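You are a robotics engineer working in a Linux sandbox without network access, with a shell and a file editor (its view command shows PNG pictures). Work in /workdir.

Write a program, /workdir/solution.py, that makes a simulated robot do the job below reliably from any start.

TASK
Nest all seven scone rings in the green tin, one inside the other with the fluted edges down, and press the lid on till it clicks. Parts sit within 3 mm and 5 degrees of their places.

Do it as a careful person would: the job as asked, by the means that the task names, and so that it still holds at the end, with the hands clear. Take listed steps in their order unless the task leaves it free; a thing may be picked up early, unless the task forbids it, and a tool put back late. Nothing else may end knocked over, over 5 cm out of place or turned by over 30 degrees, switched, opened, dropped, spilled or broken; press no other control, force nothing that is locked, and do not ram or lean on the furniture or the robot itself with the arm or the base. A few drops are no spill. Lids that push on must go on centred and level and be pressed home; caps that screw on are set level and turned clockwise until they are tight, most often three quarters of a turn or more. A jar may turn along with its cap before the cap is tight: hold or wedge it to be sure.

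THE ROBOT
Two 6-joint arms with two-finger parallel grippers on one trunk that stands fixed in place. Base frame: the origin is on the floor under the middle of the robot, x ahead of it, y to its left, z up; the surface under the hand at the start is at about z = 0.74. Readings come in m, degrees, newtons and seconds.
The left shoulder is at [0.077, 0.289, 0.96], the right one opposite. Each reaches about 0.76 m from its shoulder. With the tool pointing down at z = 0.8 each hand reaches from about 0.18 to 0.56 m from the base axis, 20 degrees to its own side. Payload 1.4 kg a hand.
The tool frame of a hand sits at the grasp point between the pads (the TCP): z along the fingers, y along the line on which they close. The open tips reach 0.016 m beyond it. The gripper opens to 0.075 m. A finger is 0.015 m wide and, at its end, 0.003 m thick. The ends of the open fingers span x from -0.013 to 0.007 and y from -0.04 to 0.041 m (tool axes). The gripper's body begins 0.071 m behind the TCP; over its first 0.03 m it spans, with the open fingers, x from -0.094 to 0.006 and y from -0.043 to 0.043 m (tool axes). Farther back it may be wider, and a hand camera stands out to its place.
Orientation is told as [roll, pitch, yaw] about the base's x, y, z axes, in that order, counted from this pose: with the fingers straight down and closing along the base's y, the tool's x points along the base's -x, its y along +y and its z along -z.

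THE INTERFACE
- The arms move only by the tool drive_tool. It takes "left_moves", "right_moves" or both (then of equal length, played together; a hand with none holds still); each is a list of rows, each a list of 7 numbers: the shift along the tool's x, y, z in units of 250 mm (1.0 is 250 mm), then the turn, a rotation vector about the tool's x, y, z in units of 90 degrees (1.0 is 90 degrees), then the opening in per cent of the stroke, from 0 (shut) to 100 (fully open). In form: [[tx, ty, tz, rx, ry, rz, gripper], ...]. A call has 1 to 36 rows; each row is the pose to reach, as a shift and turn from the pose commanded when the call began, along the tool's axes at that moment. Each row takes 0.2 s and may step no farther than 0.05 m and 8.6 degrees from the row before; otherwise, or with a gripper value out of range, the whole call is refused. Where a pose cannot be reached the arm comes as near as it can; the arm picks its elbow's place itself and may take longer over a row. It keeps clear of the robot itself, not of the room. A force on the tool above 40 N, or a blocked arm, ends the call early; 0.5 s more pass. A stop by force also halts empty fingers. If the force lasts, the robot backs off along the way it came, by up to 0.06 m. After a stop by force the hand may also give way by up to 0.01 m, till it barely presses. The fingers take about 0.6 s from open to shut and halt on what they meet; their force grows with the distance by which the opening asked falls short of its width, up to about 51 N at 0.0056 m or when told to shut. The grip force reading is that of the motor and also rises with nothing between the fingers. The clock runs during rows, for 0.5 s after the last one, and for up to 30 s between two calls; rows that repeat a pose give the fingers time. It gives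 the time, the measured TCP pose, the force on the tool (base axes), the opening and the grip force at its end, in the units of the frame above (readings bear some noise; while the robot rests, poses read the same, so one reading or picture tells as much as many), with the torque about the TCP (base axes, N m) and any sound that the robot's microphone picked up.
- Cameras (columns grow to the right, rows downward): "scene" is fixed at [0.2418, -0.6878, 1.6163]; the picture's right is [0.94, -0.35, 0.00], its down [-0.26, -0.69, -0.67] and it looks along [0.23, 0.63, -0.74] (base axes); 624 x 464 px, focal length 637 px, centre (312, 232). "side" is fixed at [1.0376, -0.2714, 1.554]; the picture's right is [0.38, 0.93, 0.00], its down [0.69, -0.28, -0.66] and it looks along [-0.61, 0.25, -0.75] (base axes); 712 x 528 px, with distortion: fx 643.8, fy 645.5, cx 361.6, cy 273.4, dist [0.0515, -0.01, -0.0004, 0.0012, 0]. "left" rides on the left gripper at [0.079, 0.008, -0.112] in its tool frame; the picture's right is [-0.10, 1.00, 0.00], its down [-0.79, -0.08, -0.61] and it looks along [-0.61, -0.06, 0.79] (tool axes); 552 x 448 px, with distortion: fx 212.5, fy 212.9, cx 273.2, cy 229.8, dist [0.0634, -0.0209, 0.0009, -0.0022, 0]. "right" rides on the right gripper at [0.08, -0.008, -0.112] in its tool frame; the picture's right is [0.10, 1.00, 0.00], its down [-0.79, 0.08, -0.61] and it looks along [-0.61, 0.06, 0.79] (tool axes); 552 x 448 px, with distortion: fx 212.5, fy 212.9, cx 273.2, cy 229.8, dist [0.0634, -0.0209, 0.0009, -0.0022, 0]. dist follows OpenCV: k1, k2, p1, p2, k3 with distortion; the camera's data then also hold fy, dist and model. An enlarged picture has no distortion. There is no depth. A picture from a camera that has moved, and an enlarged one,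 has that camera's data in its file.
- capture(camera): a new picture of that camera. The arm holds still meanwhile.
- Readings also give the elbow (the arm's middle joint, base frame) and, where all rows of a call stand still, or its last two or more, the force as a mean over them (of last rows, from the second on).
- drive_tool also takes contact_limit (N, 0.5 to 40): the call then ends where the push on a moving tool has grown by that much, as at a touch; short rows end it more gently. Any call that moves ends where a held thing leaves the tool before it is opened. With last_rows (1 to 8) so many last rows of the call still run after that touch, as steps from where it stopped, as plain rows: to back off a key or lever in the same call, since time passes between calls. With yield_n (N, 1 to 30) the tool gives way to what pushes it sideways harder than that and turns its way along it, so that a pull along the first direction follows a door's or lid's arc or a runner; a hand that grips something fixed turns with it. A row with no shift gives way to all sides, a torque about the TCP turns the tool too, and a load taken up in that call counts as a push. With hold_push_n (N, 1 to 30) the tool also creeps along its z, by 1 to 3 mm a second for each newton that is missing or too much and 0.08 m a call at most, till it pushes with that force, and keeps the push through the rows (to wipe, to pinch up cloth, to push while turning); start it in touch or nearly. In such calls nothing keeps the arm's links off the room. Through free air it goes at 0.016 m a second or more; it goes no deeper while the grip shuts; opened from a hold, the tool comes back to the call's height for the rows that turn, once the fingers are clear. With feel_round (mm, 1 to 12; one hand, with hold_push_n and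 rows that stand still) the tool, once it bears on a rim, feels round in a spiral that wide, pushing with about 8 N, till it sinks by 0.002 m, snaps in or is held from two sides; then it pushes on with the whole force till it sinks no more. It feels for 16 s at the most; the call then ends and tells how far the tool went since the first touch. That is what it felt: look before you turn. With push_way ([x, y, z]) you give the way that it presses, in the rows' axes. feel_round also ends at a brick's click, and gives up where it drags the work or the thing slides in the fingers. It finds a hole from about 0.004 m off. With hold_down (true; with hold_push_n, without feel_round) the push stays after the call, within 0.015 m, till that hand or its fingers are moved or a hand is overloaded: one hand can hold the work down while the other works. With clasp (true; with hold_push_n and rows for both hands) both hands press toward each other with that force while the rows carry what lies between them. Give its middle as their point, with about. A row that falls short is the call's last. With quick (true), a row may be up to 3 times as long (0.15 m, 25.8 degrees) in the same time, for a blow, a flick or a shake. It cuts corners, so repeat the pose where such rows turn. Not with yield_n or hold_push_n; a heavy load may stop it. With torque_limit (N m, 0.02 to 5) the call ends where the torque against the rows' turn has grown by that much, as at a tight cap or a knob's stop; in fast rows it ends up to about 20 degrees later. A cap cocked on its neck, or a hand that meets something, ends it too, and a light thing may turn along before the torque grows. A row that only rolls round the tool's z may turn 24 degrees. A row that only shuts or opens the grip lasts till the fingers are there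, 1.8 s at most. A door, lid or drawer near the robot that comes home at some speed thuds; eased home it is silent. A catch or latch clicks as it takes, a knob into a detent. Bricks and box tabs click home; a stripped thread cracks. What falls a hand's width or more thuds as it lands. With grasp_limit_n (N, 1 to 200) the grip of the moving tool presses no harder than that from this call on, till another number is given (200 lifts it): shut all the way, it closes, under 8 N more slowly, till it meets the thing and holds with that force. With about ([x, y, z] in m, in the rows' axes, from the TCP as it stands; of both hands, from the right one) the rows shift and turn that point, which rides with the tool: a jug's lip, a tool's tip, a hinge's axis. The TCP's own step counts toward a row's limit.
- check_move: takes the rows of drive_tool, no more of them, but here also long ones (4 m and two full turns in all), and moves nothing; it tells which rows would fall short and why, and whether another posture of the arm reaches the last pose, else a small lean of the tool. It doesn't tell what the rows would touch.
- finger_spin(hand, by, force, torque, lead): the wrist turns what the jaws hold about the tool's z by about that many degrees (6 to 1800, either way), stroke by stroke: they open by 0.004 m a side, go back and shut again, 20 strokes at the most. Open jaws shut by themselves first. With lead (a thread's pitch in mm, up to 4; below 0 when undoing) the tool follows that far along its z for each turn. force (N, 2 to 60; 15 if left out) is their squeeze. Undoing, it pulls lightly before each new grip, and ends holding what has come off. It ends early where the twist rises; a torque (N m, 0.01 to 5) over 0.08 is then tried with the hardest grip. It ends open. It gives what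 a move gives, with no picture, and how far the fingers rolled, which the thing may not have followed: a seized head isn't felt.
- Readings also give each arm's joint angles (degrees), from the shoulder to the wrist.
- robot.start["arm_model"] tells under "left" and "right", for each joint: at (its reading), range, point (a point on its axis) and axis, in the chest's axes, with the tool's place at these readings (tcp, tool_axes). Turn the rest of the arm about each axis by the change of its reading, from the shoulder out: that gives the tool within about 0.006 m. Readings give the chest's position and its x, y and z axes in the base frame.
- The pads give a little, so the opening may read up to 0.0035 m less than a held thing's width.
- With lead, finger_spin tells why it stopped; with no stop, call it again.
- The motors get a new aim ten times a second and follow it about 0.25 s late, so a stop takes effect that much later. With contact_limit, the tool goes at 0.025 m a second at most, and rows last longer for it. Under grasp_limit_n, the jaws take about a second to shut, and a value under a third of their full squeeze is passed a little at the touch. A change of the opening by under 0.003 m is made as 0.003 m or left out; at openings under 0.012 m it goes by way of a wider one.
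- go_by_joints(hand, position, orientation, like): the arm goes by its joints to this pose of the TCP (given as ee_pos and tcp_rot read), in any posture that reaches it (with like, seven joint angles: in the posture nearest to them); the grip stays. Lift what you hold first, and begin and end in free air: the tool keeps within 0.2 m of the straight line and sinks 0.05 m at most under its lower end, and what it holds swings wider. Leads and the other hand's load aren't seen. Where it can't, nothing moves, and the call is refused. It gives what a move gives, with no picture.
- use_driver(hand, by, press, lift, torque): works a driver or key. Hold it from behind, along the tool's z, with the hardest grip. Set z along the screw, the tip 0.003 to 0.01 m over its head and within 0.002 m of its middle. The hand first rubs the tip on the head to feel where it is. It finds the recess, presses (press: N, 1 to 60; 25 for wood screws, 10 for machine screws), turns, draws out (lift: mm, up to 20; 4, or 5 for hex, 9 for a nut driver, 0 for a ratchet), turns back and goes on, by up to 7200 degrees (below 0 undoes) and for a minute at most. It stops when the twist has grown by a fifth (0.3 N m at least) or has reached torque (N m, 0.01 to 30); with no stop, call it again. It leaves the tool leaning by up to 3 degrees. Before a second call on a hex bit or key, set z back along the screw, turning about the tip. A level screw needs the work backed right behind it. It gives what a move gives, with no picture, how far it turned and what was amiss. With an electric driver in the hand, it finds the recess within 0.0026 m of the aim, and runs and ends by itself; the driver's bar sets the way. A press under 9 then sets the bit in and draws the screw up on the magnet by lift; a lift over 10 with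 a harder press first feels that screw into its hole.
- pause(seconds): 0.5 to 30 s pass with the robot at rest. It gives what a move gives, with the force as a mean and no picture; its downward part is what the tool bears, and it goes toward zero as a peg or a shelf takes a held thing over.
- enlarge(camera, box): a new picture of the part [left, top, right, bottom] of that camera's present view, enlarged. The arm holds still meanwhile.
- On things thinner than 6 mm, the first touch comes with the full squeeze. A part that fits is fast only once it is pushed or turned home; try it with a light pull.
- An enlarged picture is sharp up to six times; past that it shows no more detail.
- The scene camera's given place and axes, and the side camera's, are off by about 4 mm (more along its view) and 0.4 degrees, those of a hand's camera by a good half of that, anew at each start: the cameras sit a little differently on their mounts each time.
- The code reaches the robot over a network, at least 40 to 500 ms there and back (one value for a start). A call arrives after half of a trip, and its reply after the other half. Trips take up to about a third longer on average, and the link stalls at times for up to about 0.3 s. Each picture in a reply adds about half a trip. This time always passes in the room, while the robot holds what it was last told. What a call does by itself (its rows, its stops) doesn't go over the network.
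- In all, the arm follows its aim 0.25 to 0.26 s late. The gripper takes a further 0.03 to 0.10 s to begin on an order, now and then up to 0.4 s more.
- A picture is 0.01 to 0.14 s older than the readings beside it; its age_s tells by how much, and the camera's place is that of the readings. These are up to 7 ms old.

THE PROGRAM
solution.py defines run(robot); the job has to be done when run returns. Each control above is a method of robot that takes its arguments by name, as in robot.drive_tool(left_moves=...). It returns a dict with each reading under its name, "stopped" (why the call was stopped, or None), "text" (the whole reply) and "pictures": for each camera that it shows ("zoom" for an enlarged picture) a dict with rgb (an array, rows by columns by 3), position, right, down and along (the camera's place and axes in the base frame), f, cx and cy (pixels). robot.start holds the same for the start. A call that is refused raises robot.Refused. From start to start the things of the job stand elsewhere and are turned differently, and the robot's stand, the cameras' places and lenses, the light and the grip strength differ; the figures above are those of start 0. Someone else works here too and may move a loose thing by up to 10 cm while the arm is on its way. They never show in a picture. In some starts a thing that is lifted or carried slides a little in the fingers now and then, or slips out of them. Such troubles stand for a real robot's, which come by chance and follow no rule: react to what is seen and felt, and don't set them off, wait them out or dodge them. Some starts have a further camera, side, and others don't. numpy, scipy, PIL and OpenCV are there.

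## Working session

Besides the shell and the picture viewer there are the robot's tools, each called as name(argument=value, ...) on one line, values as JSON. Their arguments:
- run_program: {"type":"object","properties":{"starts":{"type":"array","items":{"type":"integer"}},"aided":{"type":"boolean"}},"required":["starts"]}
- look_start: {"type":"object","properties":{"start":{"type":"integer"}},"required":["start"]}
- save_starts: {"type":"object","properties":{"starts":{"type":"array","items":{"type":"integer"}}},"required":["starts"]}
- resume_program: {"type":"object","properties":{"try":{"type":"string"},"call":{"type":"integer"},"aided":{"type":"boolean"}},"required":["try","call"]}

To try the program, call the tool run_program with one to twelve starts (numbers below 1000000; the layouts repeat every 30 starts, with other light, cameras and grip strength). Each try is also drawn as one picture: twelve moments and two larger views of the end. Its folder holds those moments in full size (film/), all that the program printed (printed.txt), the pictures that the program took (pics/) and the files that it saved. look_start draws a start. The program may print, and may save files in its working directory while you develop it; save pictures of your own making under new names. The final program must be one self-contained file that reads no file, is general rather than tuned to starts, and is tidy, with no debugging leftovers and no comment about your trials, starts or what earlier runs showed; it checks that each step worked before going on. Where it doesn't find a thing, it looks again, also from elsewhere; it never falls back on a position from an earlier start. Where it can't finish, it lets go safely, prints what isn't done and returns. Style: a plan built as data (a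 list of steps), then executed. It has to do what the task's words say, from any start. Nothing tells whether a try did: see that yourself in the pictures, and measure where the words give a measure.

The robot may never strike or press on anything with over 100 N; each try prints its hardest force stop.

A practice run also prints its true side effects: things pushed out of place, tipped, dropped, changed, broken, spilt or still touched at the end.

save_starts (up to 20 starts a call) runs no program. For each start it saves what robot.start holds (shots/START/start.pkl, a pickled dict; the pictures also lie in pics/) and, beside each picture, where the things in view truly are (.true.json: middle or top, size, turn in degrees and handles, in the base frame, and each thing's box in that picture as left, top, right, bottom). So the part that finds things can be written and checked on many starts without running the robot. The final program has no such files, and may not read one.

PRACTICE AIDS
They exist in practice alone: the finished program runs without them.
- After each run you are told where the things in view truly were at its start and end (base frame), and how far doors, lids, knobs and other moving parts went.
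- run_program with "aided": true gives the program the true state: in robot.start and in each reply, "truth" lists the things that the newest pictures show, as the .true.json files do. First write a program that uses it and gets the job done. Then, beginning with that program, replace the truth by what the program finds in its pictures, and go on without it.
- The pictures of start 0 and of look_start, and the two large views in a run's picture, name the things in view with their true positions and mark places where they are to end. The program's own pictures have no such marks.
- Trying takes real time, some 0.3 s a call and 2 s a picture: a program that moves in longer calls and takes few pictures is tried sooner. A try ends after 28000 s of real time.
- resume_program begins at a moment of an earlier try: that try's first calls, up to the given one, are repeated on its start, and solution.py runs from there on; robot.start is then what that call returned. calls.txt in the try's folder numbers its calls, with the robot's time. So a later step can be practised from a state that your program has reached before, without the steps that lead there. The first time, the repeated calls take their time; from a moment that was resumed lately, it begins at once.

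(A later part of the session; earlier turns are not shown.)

run_program(starts=[205,171,172,173,174,176,177,178,180,182], aided=true)

```text
start 205: the program ran to its end; ended at 905 s after 726 calls; force stops 0; side effects: none; picture: runs/043_start205/film.png
truly, at the start (base frame, m): green ring tin middle [0.458, -0.015, 0.76], turned 128.0 degrees; fluted scone ring middle [0.499, -0.136, 0.756], turned -105.0 degrees; fluted scone ring middle [0.608, 0.027, 0.756], turned -61.0 degrees; fluted scone ring middle [0.496, -0.312, 0.756], turned -11.0 degrees; fluted scone ring middle [0.412, 0.119, 0.756], turned 75.0 degrees; fluted scone ring middle [0.609, -0.153, 0.756], turned 34.0 degrees; fluted scone ring middle [0.529, 0.151, 0.756], turned -157.0 degrees; fluted scone ring middle [0.336, -0.234, 0.756], turned 45.0 degrees; green tin lid middle [0.615, 0.331, 0.757], turned 37.0 degrees; black pivot nut middle [0.421, -0.682, 0.797], turned -90.0 degrees; spare oven door middle [0.497, -0.573, 0.78], turned -90.0 degrees; brass keeper nut middle [0.389, -0.732, 0.8], turned -90.0 degrees; latch keeper middle [0.421, -0.732, 0.784], turned -90.0 degrees; brass keeper nut middle [0.453, -0.732, 0.8], turned -90.0 degrees; new latch middle [0.421, -0.737, 0.799], turned -90.0 degrees
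truly, at the end (base frame, m): green ring tin middle [0.389, -0.007, 0.76], turned 134.0 degrees; fluted scone ring middle [0.389, -0.008, 0.76], turned -84.0 degrees; fluted scone ring middle [0.389, -0.007, 0.76], turned -78.0 degrees; fluted scone ring middle [0.389, -0.007, 0.76], turned 32.0 degrees; fluted scone ring middle [0.389, -0.007, 0.76], turned 60.0 degrees; fluted scone ring middle [0.389, -0.007, 0.76], turned 64.0 degrees; fluted scone ring middle [0.389, -0.007, 0.76], turned 175.0 degrees; fluted scone ring middle [0.389, -0.008, 0.76], turned 76.0 degrees; green tin lid middle [0.389, -0.007, 0.788], turned -10.0 degrees; black pivot nut middle [0.421, -0.682, 0.797], turned -90.0 degrees; spare oven door middle [0.497, -0.573, 0.78], turned -90.0 degrees; brass keeper nut middle [0.389, -0.732, 0.8], turned -90.0 degrees; latch keeper middle [0.421, -0.732, 0.784], turned -90.0 degrees; brass keeper nut middle [0.453, -0.732, 0.8], turned -90.0 degrees; new latch middle [0.421, -0.737, 0.799], turned -90.0 degrees
180 Could not nest the 80 mm ring: dropped.
246 Could not nest the 80 mm ring: the left arm stopped short (stopped in row 5 (left hand): the held thing left t
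726 All seven rings are nested in the tin and the lid has clicked on.

start 171: the program ran to its end; ended at 1116 s after 771 calls; force stops 0; side effects: none; picture: runs/043_start171/film.png
truly, at the start (base frame, m): green ring tin middle [0.519, 0.114, 0.76], turned 53.0 degrees; fluted scone ring middle [0.529, 0.348, 0.756], turned 60.0 degrees; fluted scone ring middle [0.31, 0.405, 0.756], turned 102.0 degrees; fluted scone ring middle [0.619, 0.297, 0.756], turned 6.0 degrees; fluted scone ring middle [0.421, 0.436, 0.756], turned -115.0 degrees; fluted scone ring middle [0.659, 0.033, 0.756], turned -155.0 degrees; fluted scone ring middle [0.447, 0.255, 0.756], turned 78.0 degrees; fluted scone ring middle [0.712, 0.181, 0.756], turned -38.0 degrees; green tin lid middle [0.369, 0.57, 0.757], turned -179.0 degrees
truly, at the end (base frame, m): green ring tin middle [0.434, 0.079, 0.76], turned 53.0 degrees; fluted scone ring middle [0.529, 0.348, 0.756], turned 60.0 degrees; fluted scone ring middle [0.31, 0.405, 0.756], turned 102.0 degrees; fluted scone ring middle [0.619, 0.297, 0.756], turned 6.0 degrees; fluted scone ring middle [0.421, 0.436, 0.756], turned -115.0 degrees; fluted scone ring middle [0.659, 0.033, 0.756], turned -155.0 degrees; fluted scone ring middle [0.443, 0.237, 0.756], turned 56.0 degrees; fluted scone ring middle [0.442, 0.234, 0.756], turned -81.0 degrees; green tin lid middle [0.369, 0.57, 0.757], turned -179.0 degrees
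74 Could not stand the tin within easy reach: the tin is no longer where it was.
139 Could not nest the 90 mm ring: dropped.
169 Could not back off: the 90 mm ring has slipped.
320 Could not nest the 90 mm ring: the 80 mm ring is nowhere to be seen.
366 Could not nest the 90 mm ring: the 90 mm ring is no longer where it was.
498 Could not nest the 90 mm ring: the 90 mm ring is nowhere to be seen.
632 Could not nest the 90 mm ring: the 90 mm ring is nowhere to be seen.
766 Could not nest the 90 mm ring: the 90 mm ring is nowhere to be seen.
771 Not done: nest the 90 mm ring; centre the 90 mm ring; nest the 80 mm ring; centre the 80 mm ring; nest the 70

start 172: the program ran to its end; ended at 1300 s after 783 calls; force stops 0; side effects: none; picture: runs/043_start172/film.png
truly, at the start (base frame, m): green ring tin middle [0.509, 0.192, 0.76], turned -112.0 degrees; fluted scone ring middle [0.413, -0.061, 0.756], turned -34.0 degrees; fluted scone ring middle [0.327, -0.179, 0.756], turned 146.0 degrees; fluted scone ring middle [0.482, -0.137, 0.756], turned 84.0 degrees; fluted scone ring middle [0.296, -0.027, 0.756], turned 159.0 degrees; fluted scone ring middle [0.514, 0.003, 0.756], turned 63.0 degrees; fluted scone ring middle [0.312, 0.21, 0.756], turned 165.0 degrees; fluted scone ring middle [0.562, -0.246, 0.756], turned -2.0 degrees; green tin lid middle [0.5, 0.391, 0.757], turned -66.0 degrees; black pivot nut middle [0.421, -0.632, 0.797], turned -90.0 degrees; spare oven door middle [0.497, -0.523, 0.78], turned -90.0 degrees; brass keeper nut middle [0.389, -0.682, 0.8], turned -90.0 degrees; latch keeper middle [0.421, -0.682, 0.784], turned -90.0 degrees; brass keeper nut middle [0.453, -0.682, 0.8], turned -90.0 degrees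; new latch middle [0.421, -0.688, 0.799], turned -90.0 degrees
truly, at the end (base frame, m): green ring tin middle [0.495, 0.21, 0.76], turned -132.0 degrees; fluted scone ring middle [0.494, 0.209, 0.76], turned 8.0 degrees; fluted scone ring middle [0.495, 0.21, 0.76], turned -164.0 degrees; fluted scone ring middle [0.495, 0.211, 0.76], turned 132.0 degrees; fluted scone ring middle [0.495, 0.209, 0.76], turned -158.0 degrees; fluted scone ring middle [0.494, 0.21, 0.76], turned 85.0 degrees; fluted scone ring middle [0.495, 0.21, 0.76], turned 83.0 degrees; fluted scone ring middle [0.495, 0.211, 0.76], turned 27.0 degrees; green tin lid middle [0.495, 0.21, 0.788], turned -89.0 degrees; black pivot nut middle [0.421, -0.632, 0.797], turned -90.0 degrees; brass keeper nut middle [0.389, -0.682, 0.8], turned -90.0 degrees; spare oven door middle [0.497, -0.523, 0.78], turned -90.0 degrees; latch keeper middle [0.421, -0.682, 0.784], turned -90.0 degrees; new latch middle [0.421, -0.688, 0.799], turned -90.0 degrees; brass keeper nut middle [0.453, -0.682, 0.8], turned -90.0 degrees
77 Could not stand the tin within easy reach: the tin is no longer where it was.
155 Could not nest the 90 mm ring: the left arm stopped short (out of reach).
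207 Could not back off: the right hand does not settle where it should.
322 Could not nest the 80 mm ring: dropped.
783 All seven rings are nested in the tin and the lid has clicked on.

start 173: the program ran to its end; ended at 833 s after 719 calls; force stops 0; side effects: none; picture: runs/043_start173/film.png
truly, at the start (base frame, m): green ring tin middle [0.582, -0.127, 0.76], turned 63.0 degrees; fluted scone ring middle [0.383, -0.134, 0.756], turned -156.0 degrees; fluted scone ring middle [0.47, -0.093, 0.756], turned -92.0 degrees; fluted scone ring middle [0.415, -0.234, 0.756], turned -31.0 degrees; fluted scone ring middle [0.366, 0.161, 0.756], turned 23.0 degrees; fluted scone ring middle [0.332, 0.0, 0.756], turned -15.0 degrees; fluted scone ring middle [0.474, 0.039, 0.756], turned -110.0 degrees; fluted scone ring middle [0.586, -0.267, 0.756], turned -171.0 degrees; green tin lid middle [0.569, 0.247, 0.757], turned 9.0 degrees; black pivot nut middle [0.421, -0.732, 0.797], turned -90.0 degrees; spare oven door middle [0.497, -0.623, 0.78], turned -90.0 degrees; brass keeper nut middle [0.389, -0.782, 0.8], turned -90.0 degrees; latch keeper middle [0.421, -0.782, 0.784], turned -90.0 degrees; brass keeper nut middle [0.453, -0.782, 0.8], turned -90.0 degrees; new latch middle [0.421, -0.788, 0.799], turned -90.0 degrees
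truly, at the end (base frame, m): green ring tin middle [0.493, -0.178, 0.76], turned 60.0 degrees; fluted scone ring middle [0.493, -0.177, 0.76], turned 178.0 degrees; fluted scone ring middle [0.492, -0.178, 0.76], turned -64.0 degrees; fluted scone ring middle [0.492, -0.178, 0.76], turned -26.0 degrees; fluted scone ring middle [0.493, -0.178, 0.76], turned -23.0 degrees; fluted scone ring middle [0.492, -0.178, 0.76], turned -102.0 degrees; fluted scone ring middle [0.492, -0.178, 0.76], turned -119.0 degrees; fluted scone ring middle [0.493, -0.177, 0.76], turned -152.0 degrees; green tin lid middle [0.493, -0.178, 0.788], turned -44.0 degrees; spare oven door middle [0.497, -0.623, 0.78], turned -90.0 degrees; black pivot nut middle [0.421, -0.732, 0.797], turned -90.0 degrees; brass keeper nut middle [0.389, -0.782, 0.8], turned -90.0 degrees
160 Could not nest the 80 mm ring: dropped.
272 Could not nest the 70 mm ring: dropped.
322 Could not nest the 70 mm ring: the 70 mm ring is no longer where it was.
719 All seven rings are nested in the tin and the lid has clicked on.

start 174: the program ran to its end; ended at 996 s after 741 calls; force stops 0; side effects: none; picture: runs/043_start174/film.png
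truly, at the start (base frame, m): green ring tin middle [0.484, 0.195, 0.76], turned 90.0 degrees; fluted scone ring middle [0.464, 0.006, 0.756], turned 34.0 degrees; fluted scone ring middle [0.645, 0.099, 0.756], turned -155.0 degrees; fluted scone ring middle [0.705, -0.248, 0.756], turned 7.0 degrees; fluted scone ring middle [0.445, 0.33, 0.756], turned -23.0 degrees; fluted scone ring middle [0.475, -0.211, 0.756], turned 111.0 degrees; fluted scone ring middle [0.35, 0.067, 0.756], turned 123.0 degrees; fluted scone ring middle [0.588, -0.164, 0.756], turned -174.0 degrees; green tin lid middle [0.649, 0.27, 0.757], turned 28.0 degrees; black pivot nut middle [0.471, -0.632, 0.797], turned -90.0 degrees; spare oven door middle [0.547, -0.523, 0.78], turned -90.0 degrees; brass keeper nut middle [0.439, -0.682, 0.8], turned -90.0 degrees; latch keeper middle [0.471, -0.682, 0.784], turned -90.0 degrees; brass keeper nut middle [0.503, -0.682, 0.8], turned -90.0 degrees; new latch middle [0.471, -0.687, 0.799], turned -90.0 degrees
truly, at the end (base frame, m): green ring tin middle [0.484, 0.195, 0.76], turned 90.0 degrees; fluted scone ring middle [0.484, 0.195, 0.76], turned 59.0 degrees; fluted scone ring middle [0.483, 0.195, 0.76], turned -170.0 degrees; fluted scone ring middle [0.485, 0.194, 0.76], turned 68.0 degrees; fluted scone ring middle [0.485, 0.194, 0.76], turned -43.0 degrees; fluted scone ring middle [0.484, 0.195, 0.76], turned 167.0 degrees; fluted scone ring middle [0.483, 0.195, 0.76], turned 147.0 degrees; fluted scone ring middle [0.484, 0.195, 0.76], turned -120.0 degrees; green tin lid middle [0.484, 0.195, 0.788], turned 16.0 degrees; black pivot nut middle [0.471, -0.632, 0.797], turned -90.0 degrees; brass keeper nut middle [0.439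, -0.682, 0.8], turned -90.0 degrees; spare oven door middle [0.547, -0.523, 0.78], turned -90.0 degrees; latch keeper middle [0.471, -0.682, 0.784], turned -90.0 degrees; new latch middle [0.471, -0.687, 0.799], turned -90.0 degrees; brass keeper nut middle [0.503, -0.682, 0.8], turned -90.0 degrees
112 Could not nest the 90 mm ring: dropped.
355 Could not nest the 60 mm ring: dropped.
741 All seven rings are nested in the tin and the lid has clicked on.

start 176: the program ran to its end; ended at 749 s after 635 calls; force stops 0; side effects: none; picture: runs/043_start176/film.png
truly, at the start (base frame, m): green ring tin middle [0.514, -0.08, 0.76], turned 92.0 degrees; fluted scone ring middle [0.435, 0.019, 0.756], turned -32.0 degrees; fluted scone ring middle [0.357, -0.134, 0.756], turned -141.0 degrees; fluted scone ring middle [0.253, -0.127, 0.756], turned -170.0 degrees; fluted scone ring middle [0.424, 0.091, 0.756], turned 84.0 degrees; fluted scone ring middle [0.473, -0.34, 0.756], turned -35.0 degrees; fluted scone ring middle [0.555, 0.062, 0.756], turned 60.0 degrees; fluted scone ring middle [0.598, -0.272, 0.756], turned -153.0 degrees; green tin lid middle [0.59, 0.254, 0.757], turned -49.0 degrees; black pivot nut middle [0.421, -0.732, 0.797], turned -90.0 degrees; spare oven door middle [0.497, -0.623, 0.78], turned -90.0 degrees; brass keeper nut middle [0.389, -0.782, 0.8], turned -90.0 degrees; latch keeper middle [0.421, -0.782, 0.784], turned -90.0 degrees; brass keeper nut middle [0.453, -0.782, 0.8], turned -90.0 degrees; new latch middle [0.421, -0.788, 0.799], turned -90.0 degrees
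truly, at the end (base frame, m): green ring tin middle [0.33, -0.013, 0.76], turned 115.0 degrees; fluted scone ring middle [0.33, -0.013, 0.76], turned -27.0 degrees; fluted scone ring middle [0.329, -0.014, 0.76], turned -123.0 degrees; fluted scone ring middle [0.33, -0.014, 0.76], turned -164.0 degrees; fluted scone ring middle [0.33, -0.013, 0.76], turned 54.0 degrees; fluted scone ring middle [0.33, -0.014, 0.76], turned 20.0 degrees; fluted scone ring middle [0.33, -0.014, 0.76], turned 36.0 degrees; fluted scone ring middle [0.329, -0.013, 0.76], turned -104.0 degrees; green tin lid middle [0.33, -0.013, 0.788], turned -94.0 degrees; spare oven door middle [0.497, -0.623, 0.78], turned -90.0 degrees; black pivot nut middle [0.421, -0.732, 0.797], turned -90.0 degrees; brass keeper nut middle [0.389, -0.782, 0.8], turned -90.0 degrees
156 Could not nest the 80 mm ring: dropped.
333 Could not nest the 60 mm ring: dropped.
635 All seven rings are nested in the tin and the lid has clicked on.

start 177: the program ran to its end; ended at 887 s after 731 calls; force stops 0; side effects: none; picture: runs/043_start177/film.png
truly, at the start (base frame, m): green ring tin middle [0.45, -0.065, 0.76], turned -86.0 degrees; fluted scone ring middle [0.637, -0.066, 0.756], turned 66.0 degrees; fluted scone ring middle [0.323, -0.116, 0.756], turned -42.0 degrees; fluted scone ring middle [0.367, -0.312, 0.756], turned -160.0 degrees; fluted scone ring middle [0.317, 0.042, 0.756], turned 116.0 degrees; fluted scone ring middle [0.417, -0.218, 0.756], turned 111.0 degrees; fluted scone ring middle [0.539, 0.087, 0.756], turned -83.0 degrees; fluted scone ring middle [0.56, -0.338, 0.756], turned 16.0 degrees; green tin lid middle [0.612, 0.282, 0.757], turned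 -163.0 degrees; black pivot nut middle [0.421, -0.732, 0.797], turned -90.0 degrees; spare oven door middle [0.497, -0.623, 0.78], turned -90.0 degrees; brass keeper nut middle [0.389, -0.782, 0.8], turned -90.0 degrees; latch keeper middle [0.421, -0.782, 0.784], turned -90.0 degrees; brass keeper nut middle [0.453, -0.782, 0.8], turned -90.0 degrees; new latch middle [0.421, -0.788, 0.799], turned -90.0 degrees
truly, at the end (base frame, m): green ring tin middle [0.45, -0.065, 0.76], turned -86.0 degrees; fluted scone ring middle [0.451, -0.065, 0.76], turned 73.0 degrees; fluted scone ring middle [0.451, -0.065, 0.76], turned -44.0 degrees; fluted scone ring middle [0.451, -0.065, 0.76], turned -91.0 degrees; fluted scone ring middle [0.449, -0.065, 0.76], turned 95.0 degrees; fluted scone ring middle [0.451, -0.065, 0.76], turned 106.0 degrees; fluted scone ring middle [0.45, -0.066, 0.76], turned -82.0 degrees; fluted scone ring middle [0.45, -0.065, 0.76], turned 53.0 degrees; green tin lid middle [0.45, -0.065, 0.788], turned 154.0 degrees; spare oven door middle [0.497, -0.623, 0.78], turned -90.0 degrees; black pivot nut middle [0.421, -0.732, 0.797], turned -90.0 degrees; brass keeper nut middle [0.389, -0.782, 0.8], turned -90.0 degrees
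153 Could not nest the 80 mm ring: dropped.
268 Could not nest the 70 mm ring: dropped.
446 Could not nest the 50 mm ring: the 50 mm ring is no longer where it was.
731 All seven rings are nested in the tin and the lid has clicked on.

start 178: the program ran to its end; ended at 678 s after 591 calls; force stops 0; side effects: none; picture: runs/043_start178/film.png
truly, at the start (base frame, m): green ring tin middle [0.316, 0.404, 0.76], turned 24.0 degrees; fluted scone ring middle [0.321, 0.184, 0.756], turned -87.0 degrees; fluted scone ring middle [0.41, 0.307, 0.756], turned -89.0 degrees; fluted scone ring middle [0.534, -0.027, 0.756], turned 32.0 degrees; fluted scone ring middle [0.426, 0.468, 0.756], turned 33.0 degrees; fluted scone ring middle [0.485, 0.363, 0.756], turned -130.0 degrees; fluted scone ring middle [0.472, 0.101, 0.756], turned 19.0 degrees; fluted scone ring middle [0.581, 0.22, 0.756], turned 136.0 degrees; green tin lid middle [0.29, 0.652, 0.757], turned -52.0 degrees; leaflet middle [0.65, 0.473, 0.873], turned -45.0 degrees
truly, at the end (base frame, m): green ring tin middle [0.316, 0.403, 0.76], turned 24.0 degrees; fluted scone ring middle [0.317, 0.403, 0.76], turned -39.0 degrees; fluted scone ring middle [0.316, 0.403, 0.76], turned -69.0 degrees; fluted scone ring middle [0.317, 0.404, 0.76], turned 96.0 degrees; fluted scone ring middle [0.317, 0.404, 0.76], turned 31.0 degrees; fluted scone ring middle [0.315, 0.403, 0.76], turned -157.0 degrees; fluted scone ring middle [0.316, 0.403, 0.76], turned 67.0 degrees; fluted scone ring middle [0.316, 0.404, 0.76], turned 168.0 degrees; green tin lid middle [0.316, 0.403, 0.788], turned -87.0 degrees; leaflet middle [0.65, 0.473, 0.873], turned -45.0 degrees
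91 Could not nest the 90 mm ring: dropped.
251 Could not nest the 70 mm ring: dropped.
591 All seven rings are nested in the tin and the lid has clicked on.

start 180: the program ran to its end; ended at 868 s after 621 calls; force stops 0; side effects: none; picture: runs/043_start180/film.png
truly, at the start (base frame, m): green ring tin middle [0.57, -0.084, 0.76], turned 64.0 degrees; fluted scone ring middle [0.469, 0.092, 0.756], turned -120.0 degrees; fluted scone ring middle [0.453, -0.088, 0.756], turned 61.0 degrees; fluted scone ring middle [0.545, -0.24, 0.756], turned -2.0 degrees; fluted scone ring middle [0.556, 0.062, 0.756], turned 126.0 degrees; fluted scone ring middle [0.435, -0.206, 0.756], turned 17.0 degrees; fluted scone ring middle [0.341, -0.055, 0.756], turned 58.0 degrees; fluted scone ring middle [0.489, -0.33, 0.756], turned -93.0 degrees; green tin lid middle [0.576, 0.2, 0.757], turned -4.0 degrees
truly, at the end (base frame, m): green ring tin middle [0.407, 0.033, 0.76], turned 83.0 degrees; fluted scone ring middle [0.407, 0.033, 0.76], turned -127.0 degrees; fluted scone ring middle [0.407, 0.032, 0.76], turned 109.0 degrees; fluted scone ring middle [0.406, 0.033, 0.76], turned 31.0 degrees; fluted scone ring middle [0.408, 0.033, 0.76], turned 175.0 degrees; fluted scone ring middle [0.406, 0.032, 0.76], turned 24.0 degrees; fluted scone ring middle [0.408, 0.033, 0.76], turned 73.0 degrees; fluted scone ring middle [0.408, 0.032, 0.76], turned -45.0 degrees; green tin lid middle [0.407, 0.033, 0.788], turned -31.0 degrees; spare oven door middle [0.497, -0.623, 0.78], turned -90.0 degrees; black pivot nut middle [0.421, -0.732, 0.797], turned -90.0 degrees; brass keeper nut middle [0.389, -0.782, 0.8], turned -90.0 degrees
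193 Could not nest the 70 mm ring: dropped.
305 Could not nest the 60 mm ring: dropped.
450 Could not nest the 40 mm ring: the 40 mm ring is no longer where it was.
621 All seven rings are nested in the tin and the lid has clicked on.

start 182: the program ran to its end; ended at 767 s after 708 calls; force stops 0; side effects: none; picture: runs/043_start182/film.png
truly, at the start (base frame, m): green ring tin middle [0.436, 0.119, 0.76], turned 123.0 degrees; fluted scone ring middle [0.575, -0.231, 0.756], turned -167.0 degrees; fluted scone ring middle [0.24, -0.094, 0.756], turned -165.0 degrees; fluted scone ring middle [0.602, -0.042, 0.756], turned -41.0 degrees; fluted scone ring middle [0.445, 0.271, 0.756], turned 151.0 degrees; fluted scone ring middle [0.364, -0.031, 0.756], turned -175.0 degrees; fluted scone ring middle [0.605, 0.11, 0.756], turned 145.0 degrees; fluted scone ring middle [0.466, -0.202, 0.756], turned -63.0 degrees; green tin lid middle [0.597, 0.265, 0.757], turned 31.0 degrees
truly, at the end (base frame, m): green ring tin middle [0.436, 0.119, 0.76], turned 122.0 degrees; fluted scone ring middle [0.436, 0.119, 0.76], turned -123.0 degrees; fluted scone ring middle [0.436, 0.119, 0.76], turned -126.0 degrees; fluted scone ring middle [0.437, 0.119, 0.76], turned -19.0 degrees; fluted scone ring middle [0.436, 0.119, 0.76], turned 130.0 degrees; fluted scone ring middle [0.436, 0.119, 0.76], turned -150.0 degrees; fluted scone ring middle [0.436, 0.119, 0.76], turned 139.0 degrees; fluted scone ring middle [0.436, 0.12, 0.76], turned -34.0 degrees; green tin lid middle [0.436, 0.119, 0.788], turned 9.0 degrees; black pivot nut middle [0.421, -0.682, 0.797], turned -90.0 degrees; spare oven door middle [0.497, -0.573, 0.78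], turned -90.0 degrees; brass keeper nut middle [0.389, -0.732, 0.8], turned -90.0 degrees; latch keeper middle [0.421, -0.732, 0.784], turned -90.0 degrees; brass keeper nut middle [0.453, -0.732, 0.8], turned -90.0 degrees; new latch middle [0.421, -0.738, 0.799], turned -90.0 degrees
259 Could not nest the 70 mm ring: dropped.
708 All seven rings are nested in the tin and the lid has clicked on.
```

```bash
cd /workdir; for d in runs/043*; do echo ${d: -3}; grep -E "DROP|FALLEN|RETRIEVE" $d/trace.txt | cut -c1-120; done | head -90; sed -n '/DROP 90/,$p' runs/043_start171/trace.txt | grep -v learn | cut -c1-160 | head -48
```

```text
171
139 DROP 90 on 80 at 1
145 FALLEN 90 true tilt 0 z 0 found tilt [ 0.5 -0. ] z 1 err [-3.3  1.   1.2]
169 RETRIEVE 90 picked cpu 11
324 FALLEN 80 true tilt 0 z 0 found tilt [0.6 0.6] z 3 err [-6.5  2.7  3.2]
340 RETRIEVE 80 picked cpu 11
502 FALLEN 90 true tilt 0 z 0 none
502 RETRIEVE 90 left cpu 10
636 FALLEN 90 true tilt 0 z 0 none
636 RETRIEVE 90 left cpu 10
770 FALLEN 90 true tilt 0 z 0 none
770 RETRIEVE 90 left cpu 9
172
164 FALLEN 90 true tilt 0 z 0 found tilt [-3.5 -5.4] z 11 err [-1.8  2.9 11. ]
207 RETRIEVE 90 left cpu 14
212 FALLEN 90 true tilt 0 z 0 found tilt [0.4 0.7] z 2 err [-0.7  0.3  2.5]
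212 RETRIEVE 90 left cpu 9
322 DROP 80 on 60 at 39
328 FALLEN 80 true tilt 30 z 18 found tilt [-21.6  18.5] z 23 err [ 0.6 -0.9  2.9]
348 RETRIEVE 80 picked cpu 10
173
160 DROP 80 on 40 at 38
166 FALLEN 80 true tilt 0 z 0 found tilt [ 0.4 -0.1] z 2 err [-4.4 -1.3  1.9]
180 RETRIEVE 80 picked cpu 9
272 DROP 70 on 40 at 36
278 FALLEN 70 true tilt 0 z 0 found tilt [ 0.4 -0.1] z 3 err [-3.1 -1.6  3.4]
292 RETRIEVE 70 picked cpu 8
174
112 DROP 90 on 30 at 27
118 FALLEN 90 true tilt 0 z 0 found tilt [-0.3  0.2] z 1 err [-1.6  0.4  1.3]
134 RETRIEVE 90 picked cpu 11
355 DROP 60 on 30 at 13
361 FALLEN 60 true tilt 0 z 0 found tilt [-0.5  0.5] z 1 err [-0.7  2.1  0.7]
375 RETRIEVE 60 picked cpu 9
176
156 DROP 80 on 30 at 12
162 FALLEN 80 true tilt 0 z 0 found tilt [ 0.2 -1.3] z 4 err [-6.1  4.7  4. ]
178 RETRIEVE 80 picked cpu 8
333 DROP 60 on 30 at 17
339 FALLEN 60 true tilt 0 z 0 found tilt [0.  0.2] z 2 err [-4.5  3.7  2.5]
353 RETRIEVE 60 picked cpu 8
177
153 DROP 80 on 60 at 48
160 FALLEN 80 true tilt 30 z 18 found tilt [-6.  27.6] z 21 err [-0.2  0.7  1.2]
174 RETRIEVE 80 picked cpu 8
268 DROP 70 on 40 at 35
274 FALLEN 70 true tilt 31 z 16 found tilt [27.8 11.9] z 19 err [0.7 0.1 0.2]
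293 RETRIEVE 70 picked cpu 9
178
 91 DROP 90 on 40 at 9
 97 FALLEN 90 true tilt 0 z 0 found tilt [-2.2  0.5] z 1 err [3.5 1.  0.8]
111 RETRIEVE 90 picked cpu 8
251 DROP 70 on 40 at 28
257 FALLEN 70 true tilt 0 z 0 found tilt [-0.8 -0.2] z 0 err [1.1 2.5 0. ]
271 RETRIEVE 70 picked cpu 8
180
193 DROP 70 on 40 at 27
199 FALLEN 70 true tilt 0 z 0 found tilt [ 0.1 -0.7] z 2 err [-1.9  7.3  2.2]
213 RETRIEVE 70 picked cpu 9
305 DROP 60 on 30 at 1
311 FALLEN 60 true tilt 0 z 0 found tilt [ 0.2 -1.4] z 2 err [-2.6  9.5  2.2]
327 RETRIEVE 60 picked cpu 8
182
259 DROP 70 on 60 at 5
265 FALLEN 70 true tilt 27 z 17 found tilt [-5.2 25.6] z 18 err [ 2.2  7.  -0.4]
279 RETRIEVE 70 picked cpu 7
205
180 DROP 80 on 60 at 31
186 FALLEN 80 true tilt 30 z 18 found tilt [-11.6  22.8] z 19 err [ 2.2  2.4 -0.7]
200 RETRIEVE 80 picked cpu 9
254 FALLEN 80 true tilt 0 z 0 found tilt [-0.1 -0.4] z -0 err [ 3.2  2.5 -0.1]
254 RETRIEVE 80 left cpu 7
139 DROP 90 on 80 at 1
139 !! Could not nest the 90 mm ring: dropped.
145   sight fallen_pose 90 sup 0.60 d [ 12.8  -5.8 -26.6] z -26.6 tilt [-3.5  2.1] vs true [ 13.9 -11.2]
145   sight fallen_pose 90 sup 0.53 d [ -4.5   6.5 -28.6] z 1.4 tilt [ 0.4 -0.2] vs true [-3.4  1.1]
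145 FALLEN 90 true tilt 0 z 0 found tilt [ 0.5 -0. ] z 1 err [-3.3  1.   1.2]
148   sight follow 90 sup 0.61 d [  6.5  -7.2 -17.3] z -16.1 tilt [1.2 0.3] vs true [ 3.1 -6.2]
150   sight follow 90 sup 0.62 d [ 2.5 -1.   1.1] z -15.1 tilt [-0.3  0.3] vs true [ 5.6 -7.7]
152   sight follow 90 sup 0.66 d [-0.9  1.   2.3] z -12.9 tilt [0.  0.2] vs true [ 4.6 -6.1]
154   sight follow 90 sup 0.66 d [-1.2  0.7  0.6] z -13.1 tilt [0.1 0.2] vs true [ 4.2 -6.1]
156   sight follow 90 sup 0.69 d [-0.1  2.1  2.5] z -11.5 tilt [0.2 0.2] vs true [ 4.9 -3.7]
158   sight follow 90 sup 0.66 d [-0.2  2.5  2. ] z -10.5 tilt [0.8 0.5] vs true [ 5.7 -2. ]
160   sight follow 90 sup 0.60 d [-1.   1.6  2.5] z -9.0 tilt [1.8 1.3] vs true [ 5.5 -1.2]
162   sight follow 90 sup 0.68 d [ 0.7  2.  -1.3] z -11.3 tilt [ 0.1 -0. ] vs true [ 7.1 -0.4]
164   sight follow 90 sup 0.65 d [-0.9  0.4  2.2] z -10.1 tilt [1.2 0.5] vs true [ 7.2 -0.8]
166   sight follow 90 sup 0.62 d [-1.1  2.1  1.1] z -10.0 tilt [1.4 1.1] vs true [7.1 0.5]
169   sight track 90 sup 0.29 d [11.8 -3.8  1.3] z 50.7 tilt [-1.8  2.1] vs true [ 4.8 -1.6]
169   TRACK 90 sup 0.25 unseen 0 change [-13.8  -4.8   6.1] [ 2.  -5.3 -0.4] drift [-11.5  -4.9   8.1] [ 1.8 -4.6 -0.6] gap 3.1
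169 RETRIEVE 90 picked cpu 11
169 !! Could not back off: the 90 mm ring has slipped.
176 put down 90 [550. 160.]
179   sight glance tin sup 0.58 d [-0.1 -0.4  1.1] z 1.1 tilt [0.3 0.9] vs true [-4.5 -2.9]
181   sight spot_tin tin sup 0.59 d [0.8 2.3 0.6] z 0.6 tilt [0.3 0.7] vs true [-3.7 -0.5]
181   tin sup 0.58 90(0.07)
181 seated 90 False 
183   sight glance 90 sup 0.58 d [-4.4  5.3 -9.1] z -9.1 tilt [-1.   2.6] vs true [ 1.6 -2.7]
185   sight glance 80 sup 0.05 d [30.9 18.5 -4.7] z -4.7 tilt [-0.1  0.2] vs true [-68.4 103.9]
192   sight glance 80 sup 0.70 d [ 1.  -0.5  0.1] z 0.1 tilt [-0.3  0.6] vs true [-3.3 -1.1]
194   sight glance 80 sup 0.70 d [ 0.4 -0.2  1.4] z 1.4 tilt [-0.2  0.4] vs true [-3.1 -1.2]
215   sight glance 80 sup 0.71 d [-0.7 -3.3  0.2] z 0.2 tilt [-0.3  0.6] vs true [-3.7 -1.8]
217   sight glance 80 sup 0.70 d [0.7 0.2 1. ] z 1.0 tilt [-0.3  0.4] vs true [-3.  -1.5]
219   sight glance 80 sup 0.25 d [ 21.4 -26.3   4.5] z 4.5 tilt [ 1.2 -2.6] vs true [ 23.4 352.7]
242   sight glance 80 sup 0.71 d [-0.1 -0.8  0.1] z 0.1 tilt [-0.3  0.5] vs true [-3.1  0.7]
244   sight glance 80 sup 0.70 d [ 0.4 -1.8  0.8] z 0.8 tilt [-0.3  0.4] vs true [-2.8 -1. ]
246   sight glance 80 sup 0.25 d [ 27.9 -25.9  -3.4] z -3.4 tilt [1.1 0.1] vs true [ 29.9 354.1]
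258   sight glance 80 sup 0.71 d [ 0.5  4.1 -0. ] z -0.0 tilt [-0.3  0.5] vs true [-3.   0.3]
260   sight glance 80 sup 0.70 d [ 0.3 -1.3  0.7] z 0.7 tilt [-0.3  0.4] vs true [-3.  -1.2]
267   sight glance 80 sup 0.71 d [0.  0.1 0.4] z 0.4 tilt [-0.4  0.5] vs true [-2.8  0.4]
269   sight glance 80 sup 0.70 d [-0.1 -1.4  1. ] z 1.0 tilt [-0.2  0.3] vs true [-3.2 -1. ]
276   sight glance 80 sup 0.71 d [-1.7  1.2  0.9] z 0.9 tilt [-0.1  0.5] vs true [-3.8 -0. ]
278   sight glance 80 sup 0.69 d [ 0.8 -1.1  0.8] z 0.8 tilt [-0.3  0.4] vs true [-2.8 -1.2]
285   sight glance 80 sup 0.71 d [ 4.7 -5.9 -0. ] z -0.0 tilt [-0.3  0.4] vs true [-3.7 -1.2]
287   sight glance 80 sup 0.69 d [0.8 0.2 0.7] z 0.7 tilt [-0.2  0.3] vs true [-3.2 -0.8]
289   sight glance 80 sup 0.25 d [-5.7 -4.1 -0.3] z -0.3 tilt [3.1 7.3] vs true [ 43.  360.6]
296   sight glance 80 sup 0.71 d [ 1.  -2.6  0. ] z 0.0 tilt [-0.3  0.5] vs true [-3.9 -1.5]
298   sight glance 80 sup 0.70 d [1.1 0.7 0.6] z 0.6 tilt [-0.3  0.3] vs true [-2.9 -0.7]
300   sight glance 80 sup 0.13 d [ 1.   0.2 -0.5] z -0.5 tilt [-0.7 -1.2] vs true [244.  420.4]
307   sight glance 80 sup 0.71 d [-1.2 -2.7  0. ] z 0.0 tilt [-0.3  0.4] vs true [-3.9 -1.5]
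309   sight glance 80 sup 0.70 d [1.1 0.7 0.7] z 0.7 tilt [-0.3  0.3] vs true [-3.  -0.7]
```

```bash
cd /workdir; awk '$1>=66 && $1<=262' runs/043_start172/trace.txt | grep -v -E "learn|cross" | cut -c1-150 | head -90
```

```text
 66   sight glance tin sup 0.50 d [-5.9  4.9 -1.8] z -1.8 tilt [ 0.1 -0.4] vs true [1.1 2.9]
 68   sight glance tin sup 0.51 d [-0.  -1.3 -0.9] z -0.9 tilt [ 0.1 -0.5] vs true [1.8 0.8]
 70   sight glance lid sup 0.34 d [-12.2  19.6  -0.5] z -0.5 tilt [-0.1 -0.3] vs true [1.8 3.6]
 72   sight glance lid sup 0.35 d [ 0.  -1.7  0.1] z 0.1 tilt [ 0.2 -0.3] vs true [1.8 1.9]
 75   sight follow tin sup 0.54 d [-0.2 -1.7 -1. ] z -1.0 tilt [-0.1 -0.2] vs true [1.7 0.4]
 77   sight follow tin sup 0.05 d [ 7.3 -1.3  2.3] z 1.3 tilt [ 0. -0.] vs true [-45.9 -11.9]
 77 !! Could not stand the tin within easy reach: the tin is no longer where it was.
 80   sight glance tin sup 0.11 d [ 37.4  10.4 -12.3] z -12.3 tilt [0.8 2.4] vs true [-15.8  -0.2]
 87   sight glance tin sup 0.50 d [ 2.   1.5 -1.3] z -1.3 tilt [-0.1 -0.2] vs true [1.7 2.9]
 89   sight glance tin sup 0.51 d [-0.2 -1.4 -0.5] z -0.5 tilt [ 0.  -0.4] vs true [1.3 1.3]
 92   sight follow tin sup 0.52 d [ 0.5  0.2 -0.9] z -0.9 tilt [-0.2 -0.2] vs true [2.  2.9]
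 94   sight follow tin sup 0.55 d [-0.4 -0.5  0. ] z -0.9 tilt [-0.2 -0.2] vs true [1.5 2.4]
 96   sight follow tin sup 0.55 d [-0.2 -0.3 -0.2] z -1.1 tilt [-0.2 -0.2] vs true [1.3 2.1]
 98   sight follow tin sup 0.56 d [0.3 0.5 0.1] z -1.1 tilt [-0.2 -0.2] vs true [1.6 2.6]
100   sight follow tin sup 0.56 d [-0.3 -0.7  0.1] z -1.0 tilt [-0.2 -0.1] vs true [1.4 1.9]
103 picked tin left lean 12 gap 3.4 grip_height 26.9 tilt [0.2 0.1]
109 put down tin [500. 210.]
112   sight glance tin sup 0.49 d [-3.3  1.1 -0.9] z -0.9 tilt [ 0.1 -0.2] vs true [0.7 1.1]
116   sight follow 90 sup 0.58 d [1.6 4.4 1.8] z 1.8 tilt [0.3 0.5] vs true [2.5 5.7]
118   sight follow 90 sup 0.58 d [0.2 0.8 0.7] z 2.0 tilt [0.2 0.6] vs true [3.  6.5]
120   sight follow 90 sup 0.56 d [-0.2 -0.6  0.5] z 1.9 tilt [0.  0.6] vs true [3.1 5.9]
122   sight follow 90 sup 0.53 d [-0.   0.8  0.5] z 1.9 tilt [0.  0.7] vs true [3.2 6.5]
124   sight follow 90 sup 0.52 d [0.1 0.4 0.6] z 2.1 tilt [0.1 0.7] vs true [3.3 6.6]
127   TRACK 90 sup 0.49 unseen 0 change [-0.2 -1.  -2.3] [-1.5  0.4  0.3] drift [ 1.1 -1.  -2.2] [-1.6  0.6 -0.2] gap 1.0
127 picked 90 right lean 12 gap 1.0 grip_height 19.2 tilt [ 0.8 -1.5]
133 put down 90 [400.  40.]
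138   sight follow 90 sup 0.52 d [ 0.8 -6.5  0.9] z 0.9 tilt [-0.1  0.2] vs true [ 0.8 -1.5]
140   sight follow 90 sup 0.52 d [-0.3  0.1  0.5] z 0.9 tilt [0.  0.4] vs true [ 0.6 -1.8]
142   sight follow 90 sup 0.53 d [1.1 2.7 0.2] z 0.8 tilt [0.2 0.4] vs true [1.7 0.5]
144   sight follow 90 sup 0.53 d [-0.2 -0.2  0.5] z 0.9 tilt [0.1 0.4] vs true [ 1.8 -0.2]
146   sight follow 90 sup 0.52 d [-0.4  0.5  0. ] z 0.6 tilt [0.2 0.4] vs true [ 1.6 -0.1]
148   sight follow 90 sup 0.52 d [-0.5  0.4  0.5] z 0.7 tilt [0.2 0.4] vs true [ 1.3 -0.2]
151 picked 90 left lean 12 gap 1.0 grip_height 25.6 tilt [0.8 1.3]
155 !! Could not nest the 90 mm ring: the left arm stopped short (out of reach).
164   sight fallen_pose 90 sup 0.59 d [ -6.4   0.2 -27.5] z 2.5 tilt [0.2 0.1] vs true [-0.6  1.8]
164   sight fallen_pose 90 sup 0.59 d [ -6.8   0.1 -27.1] z 2.9 tilt [0.4 0.2] vs true [-0.9  1.7]
164 FALLEN 90 true tilt 0 z 0 found tilt [-3.5 -5.4] z 11 err [-1.8  2.9 11. ]
167   sight follow 90 sup 0.37 d [ 0.6  4.  -4.4] z 6.7 tilt [-3.2 -5.3] vs true [-0.2  8.5]
169   sight follow 90 sup 0.44 d [ 0.2  0.8 -0.3] z 2.8 tilt [-1.4 -3.5] vs true [-0.1  7.9]
171   sight follow 90 sup 0.42 d [2.  2.3 0.2] z 3.5 tilt [-1.6 -4. ] vs true [0.5 8.5]
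173   sight follow 90 sup 0.35 d [2.4 1.9 0.3] z 4.0 tilt [-2.  -4.8] vs true [1.  8.2]
175   sight follow 90 sup 0.47 d [12.8  2.2 -7.1] z -4.0 tilt [-2.2 -4.2] vs true [12.   7.7]
177   sight follow 90 sup 0.49 d [ 8.   1.9 -3.9] z -6.2 tilt [-2.6 -4.4] vs true [16.6  8.3]
179   sight follow 90 sup 0.43 d [ 7.9  0.8 -4.4] z -8.5 tilt [-3.2 -4.9] vs true [19.9  7.9]
181   sight follow 90 sup 0.44 d [ 5.4  1.2 -1.7] z -10.8 tilt [-3.3 -5.2] vs true [23.8  8.4]
183   sight follow 90 sup 0.41 d [ 5.5 -5.3  0.4] z -11.6 tilt [-3.6 -5.5] vs true [24.2  6.8]
185   sight follow 90 sup 0.40 d [ 3.4 -6.   0.4] z -11.1 tilt [-3.7 -5.4] vs true [24.1  6. ]
187   sight follow 90 sup 0.41 d [ 3.3 -6.7  0.5] z -10.8 tilt [-3.6 -5.5] vs true [23.5  5.3]
189   sight follow 90 sup 0.42 d [ 3.  -4.7 -0.6] z -10.9 tilt [-3.3 -5.6] vs true [23.6  4.8]
191   sight follow 90 sup 0.43 d [-4.  -5.6  4. ] z -6.9 tilt [-3.2 -4.7] vs true [16.6  5.4]
193   sight follow 90 sup 0.42 d [-0.6 -1.5  1. ] z -6.5 tilt [-3.3 -4.7] vs true [15.1  5.6]
195   sight follow 90 sup 0.40 d [ 7.8 -1.4 -3.4] z -10.3 tilt [-3.3 -5.2] vs true [21.7  5.6]
197   sight follow 90 sup 0.40 d [ 5.9 -3.7 -1.6] z -11.7 tilt [-3.5 -5.5] vs true [24.5  4.7]
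199   sight follow 90 sup 0.38 d [ 0.1 -4.5  1.9] z -8.7 tilt [-3.6 -5.1] vs true [19.6  5.3]
201   sight follow 90 sup 0.38 d [ 6.6 -4.3 -3.6] z -11.9 tilt [-3.6 -5.4] vs true [24.5  4.7]
203   sight follow 90 sup 0.37 d [ 3.2 -6.2  0.1] z -11.6 tilt [-3.5 -5.3] vs true [24.2  3.6]
205   sight follow 90 sup 0.37 d [ 4.5 -5.8 -1.8] z -12.7 tilt [-3.6 -5.4] vs true [25.4  3. ]
207   sight follow 90 sup 0.37 d [ 0.7 -6.6 -0. ] z -11.8 tilt [-3.5 -5.3] vs true [23.8  2.7]
207 RETRIEVE 90 left cpu 14
207 !! Could not back off: the right hand does not settle where it should.
212   sight fallen_pose 90 sup 0.58 d [-24.2  -3.4 -28.2] z 1.8 tilt [0.1 0.4] vs true [-0.4  0.3]
212   sight fallen_pose 90 sup 0.58 d [-24.4  -3.5 -27.9] z 2.1 tilt [0.3 0.5] vs true [-0.6  0.3]
212 FALLEN 90 true tilt 0 z 0 found tilt [0.4 0.7] z 2 err [-0.7  0.3  2.5]
212 RETRIEVE 90 left cpu 9
215   sight glance tin sup 0.49 d [-0.  -0.1 -1.7] z -1.7 tilt [ 0.  -0.1] vs true [1.  0.9]
217   sight spot_tin tin sup 0.52 d [-0.2 -0.1 -0.8] z -0.8 tilt [ 0.  -0.1] vs true [0.9 0.8]
217   tin sup 0.52 90(0.07)
217 seated 90 False 
220   sight glance 90 sup 0.62 d [-0.3  1.1  2.1] z 2.1 tilt [0.2 0.2] vs true [-1.1  1.2]
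223   sight glance 80 sup 0.55 d [-0.2 -2.1 -0.1] z -0.1 tilt [ 0.5 -0.1] vs true [0.5 0.2]
225   sight glance 70 sup 0.57 d [ 0.1 -1.2  1.9] z 1.9 tilt [0.2 0.3] vs true [ 0.1 -2. ]
228   sight glance 60 sup 0.62 d [-0.6  0.1  1.6] z 1.6 tilt [-0.3 -1.2] vs true [-0.   1.6]
230   sight glance 50 sup 0.64 d [  7.4 -11.9   2.2] z 2.2 tilt [0.4 0.4] vs true [-0.7  0.4]
232   sight glance 40 sup 0.65 d [-1.7 -0.7  1.3] z 1.3 tilt [0.8 0.2] vs true [-1.2 -0.6]
234   sight glance 30 sup 0.72 d [  4.1 -21.4   1.9] z 1.9 tilt [-0.4 -0.3] vs true [-1.3  2.8]
237   sight glance lid sup 0.41 d [-0.7  1.7 -0.9] z -0.9 tilt [ 0.1 -0.3] vs true [1.  5.3]
240   sight follow 90 sup 0.57 d [ 1.2 -4.2  3.4] z 3.4 tilt [-0.2  0.7] vs true [ 0.5 -3. ]
242   sight follow 90 sup 0.57 d [-1.2  0.1  0.8] z 3.8 tilt [-0.   0.6] vs true [-0.4 -3.4]
244   sight follow 90 sup 0.58 d [-0.7  1.   0.5] z 3.7 tilt [0.2 0.7] vs true [-0.7 -3.3]
246   sight follow 90 sup 0.56 d [-0.5  0.9  0.4] z 3.5 tilt [0.1 0.8] vs true [-0.7 -3.1]
248   sight follow 90 sup 0.56 d [0.1 1.6 0.7] z 3.7 tilt [0.1 0.8] vs true [ 0.  -2.2]
250   sight follow 90 sup 0.56 d [-0.4  1.   0.5] z 3.7 tilt [0.2 0.8] vs true [ 0.3 -2.1]
253 picked 90 left lean 22 gap 1.0 grip_height 25.4 tilt [0.1 0. ]
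255 post right True [350.4  39.6 932.4] tin [497.  210.9]
256   sight spot_tin tin sup 0.48 d [ 1.2  1.1 -1. ] z -1.0 tilt [-0.   0.1] vs true [2.2 2. ]
256   tin sup 0.48 z -1.0 mid [-3.5  0.8 69.3] err [-0.3  0.4  0.3] tilt [ 0.6 -0.2] 1 F [-1.1  0.3 -0.6]
257   sight spot_tin tin sup 0.40 d [-5.1  5.4  4.7] z 4.7 tilt [ 0.1 -1. ] vs true [-2.9  7.4]
260   tin sup 0.52 z -1.2 mid [-2.4  0.1 49.1] err [ 0.8 -0.2  0.1] tilt [ 0.4 -0.6] 0 F [-7.6  0.1  1.1]
```

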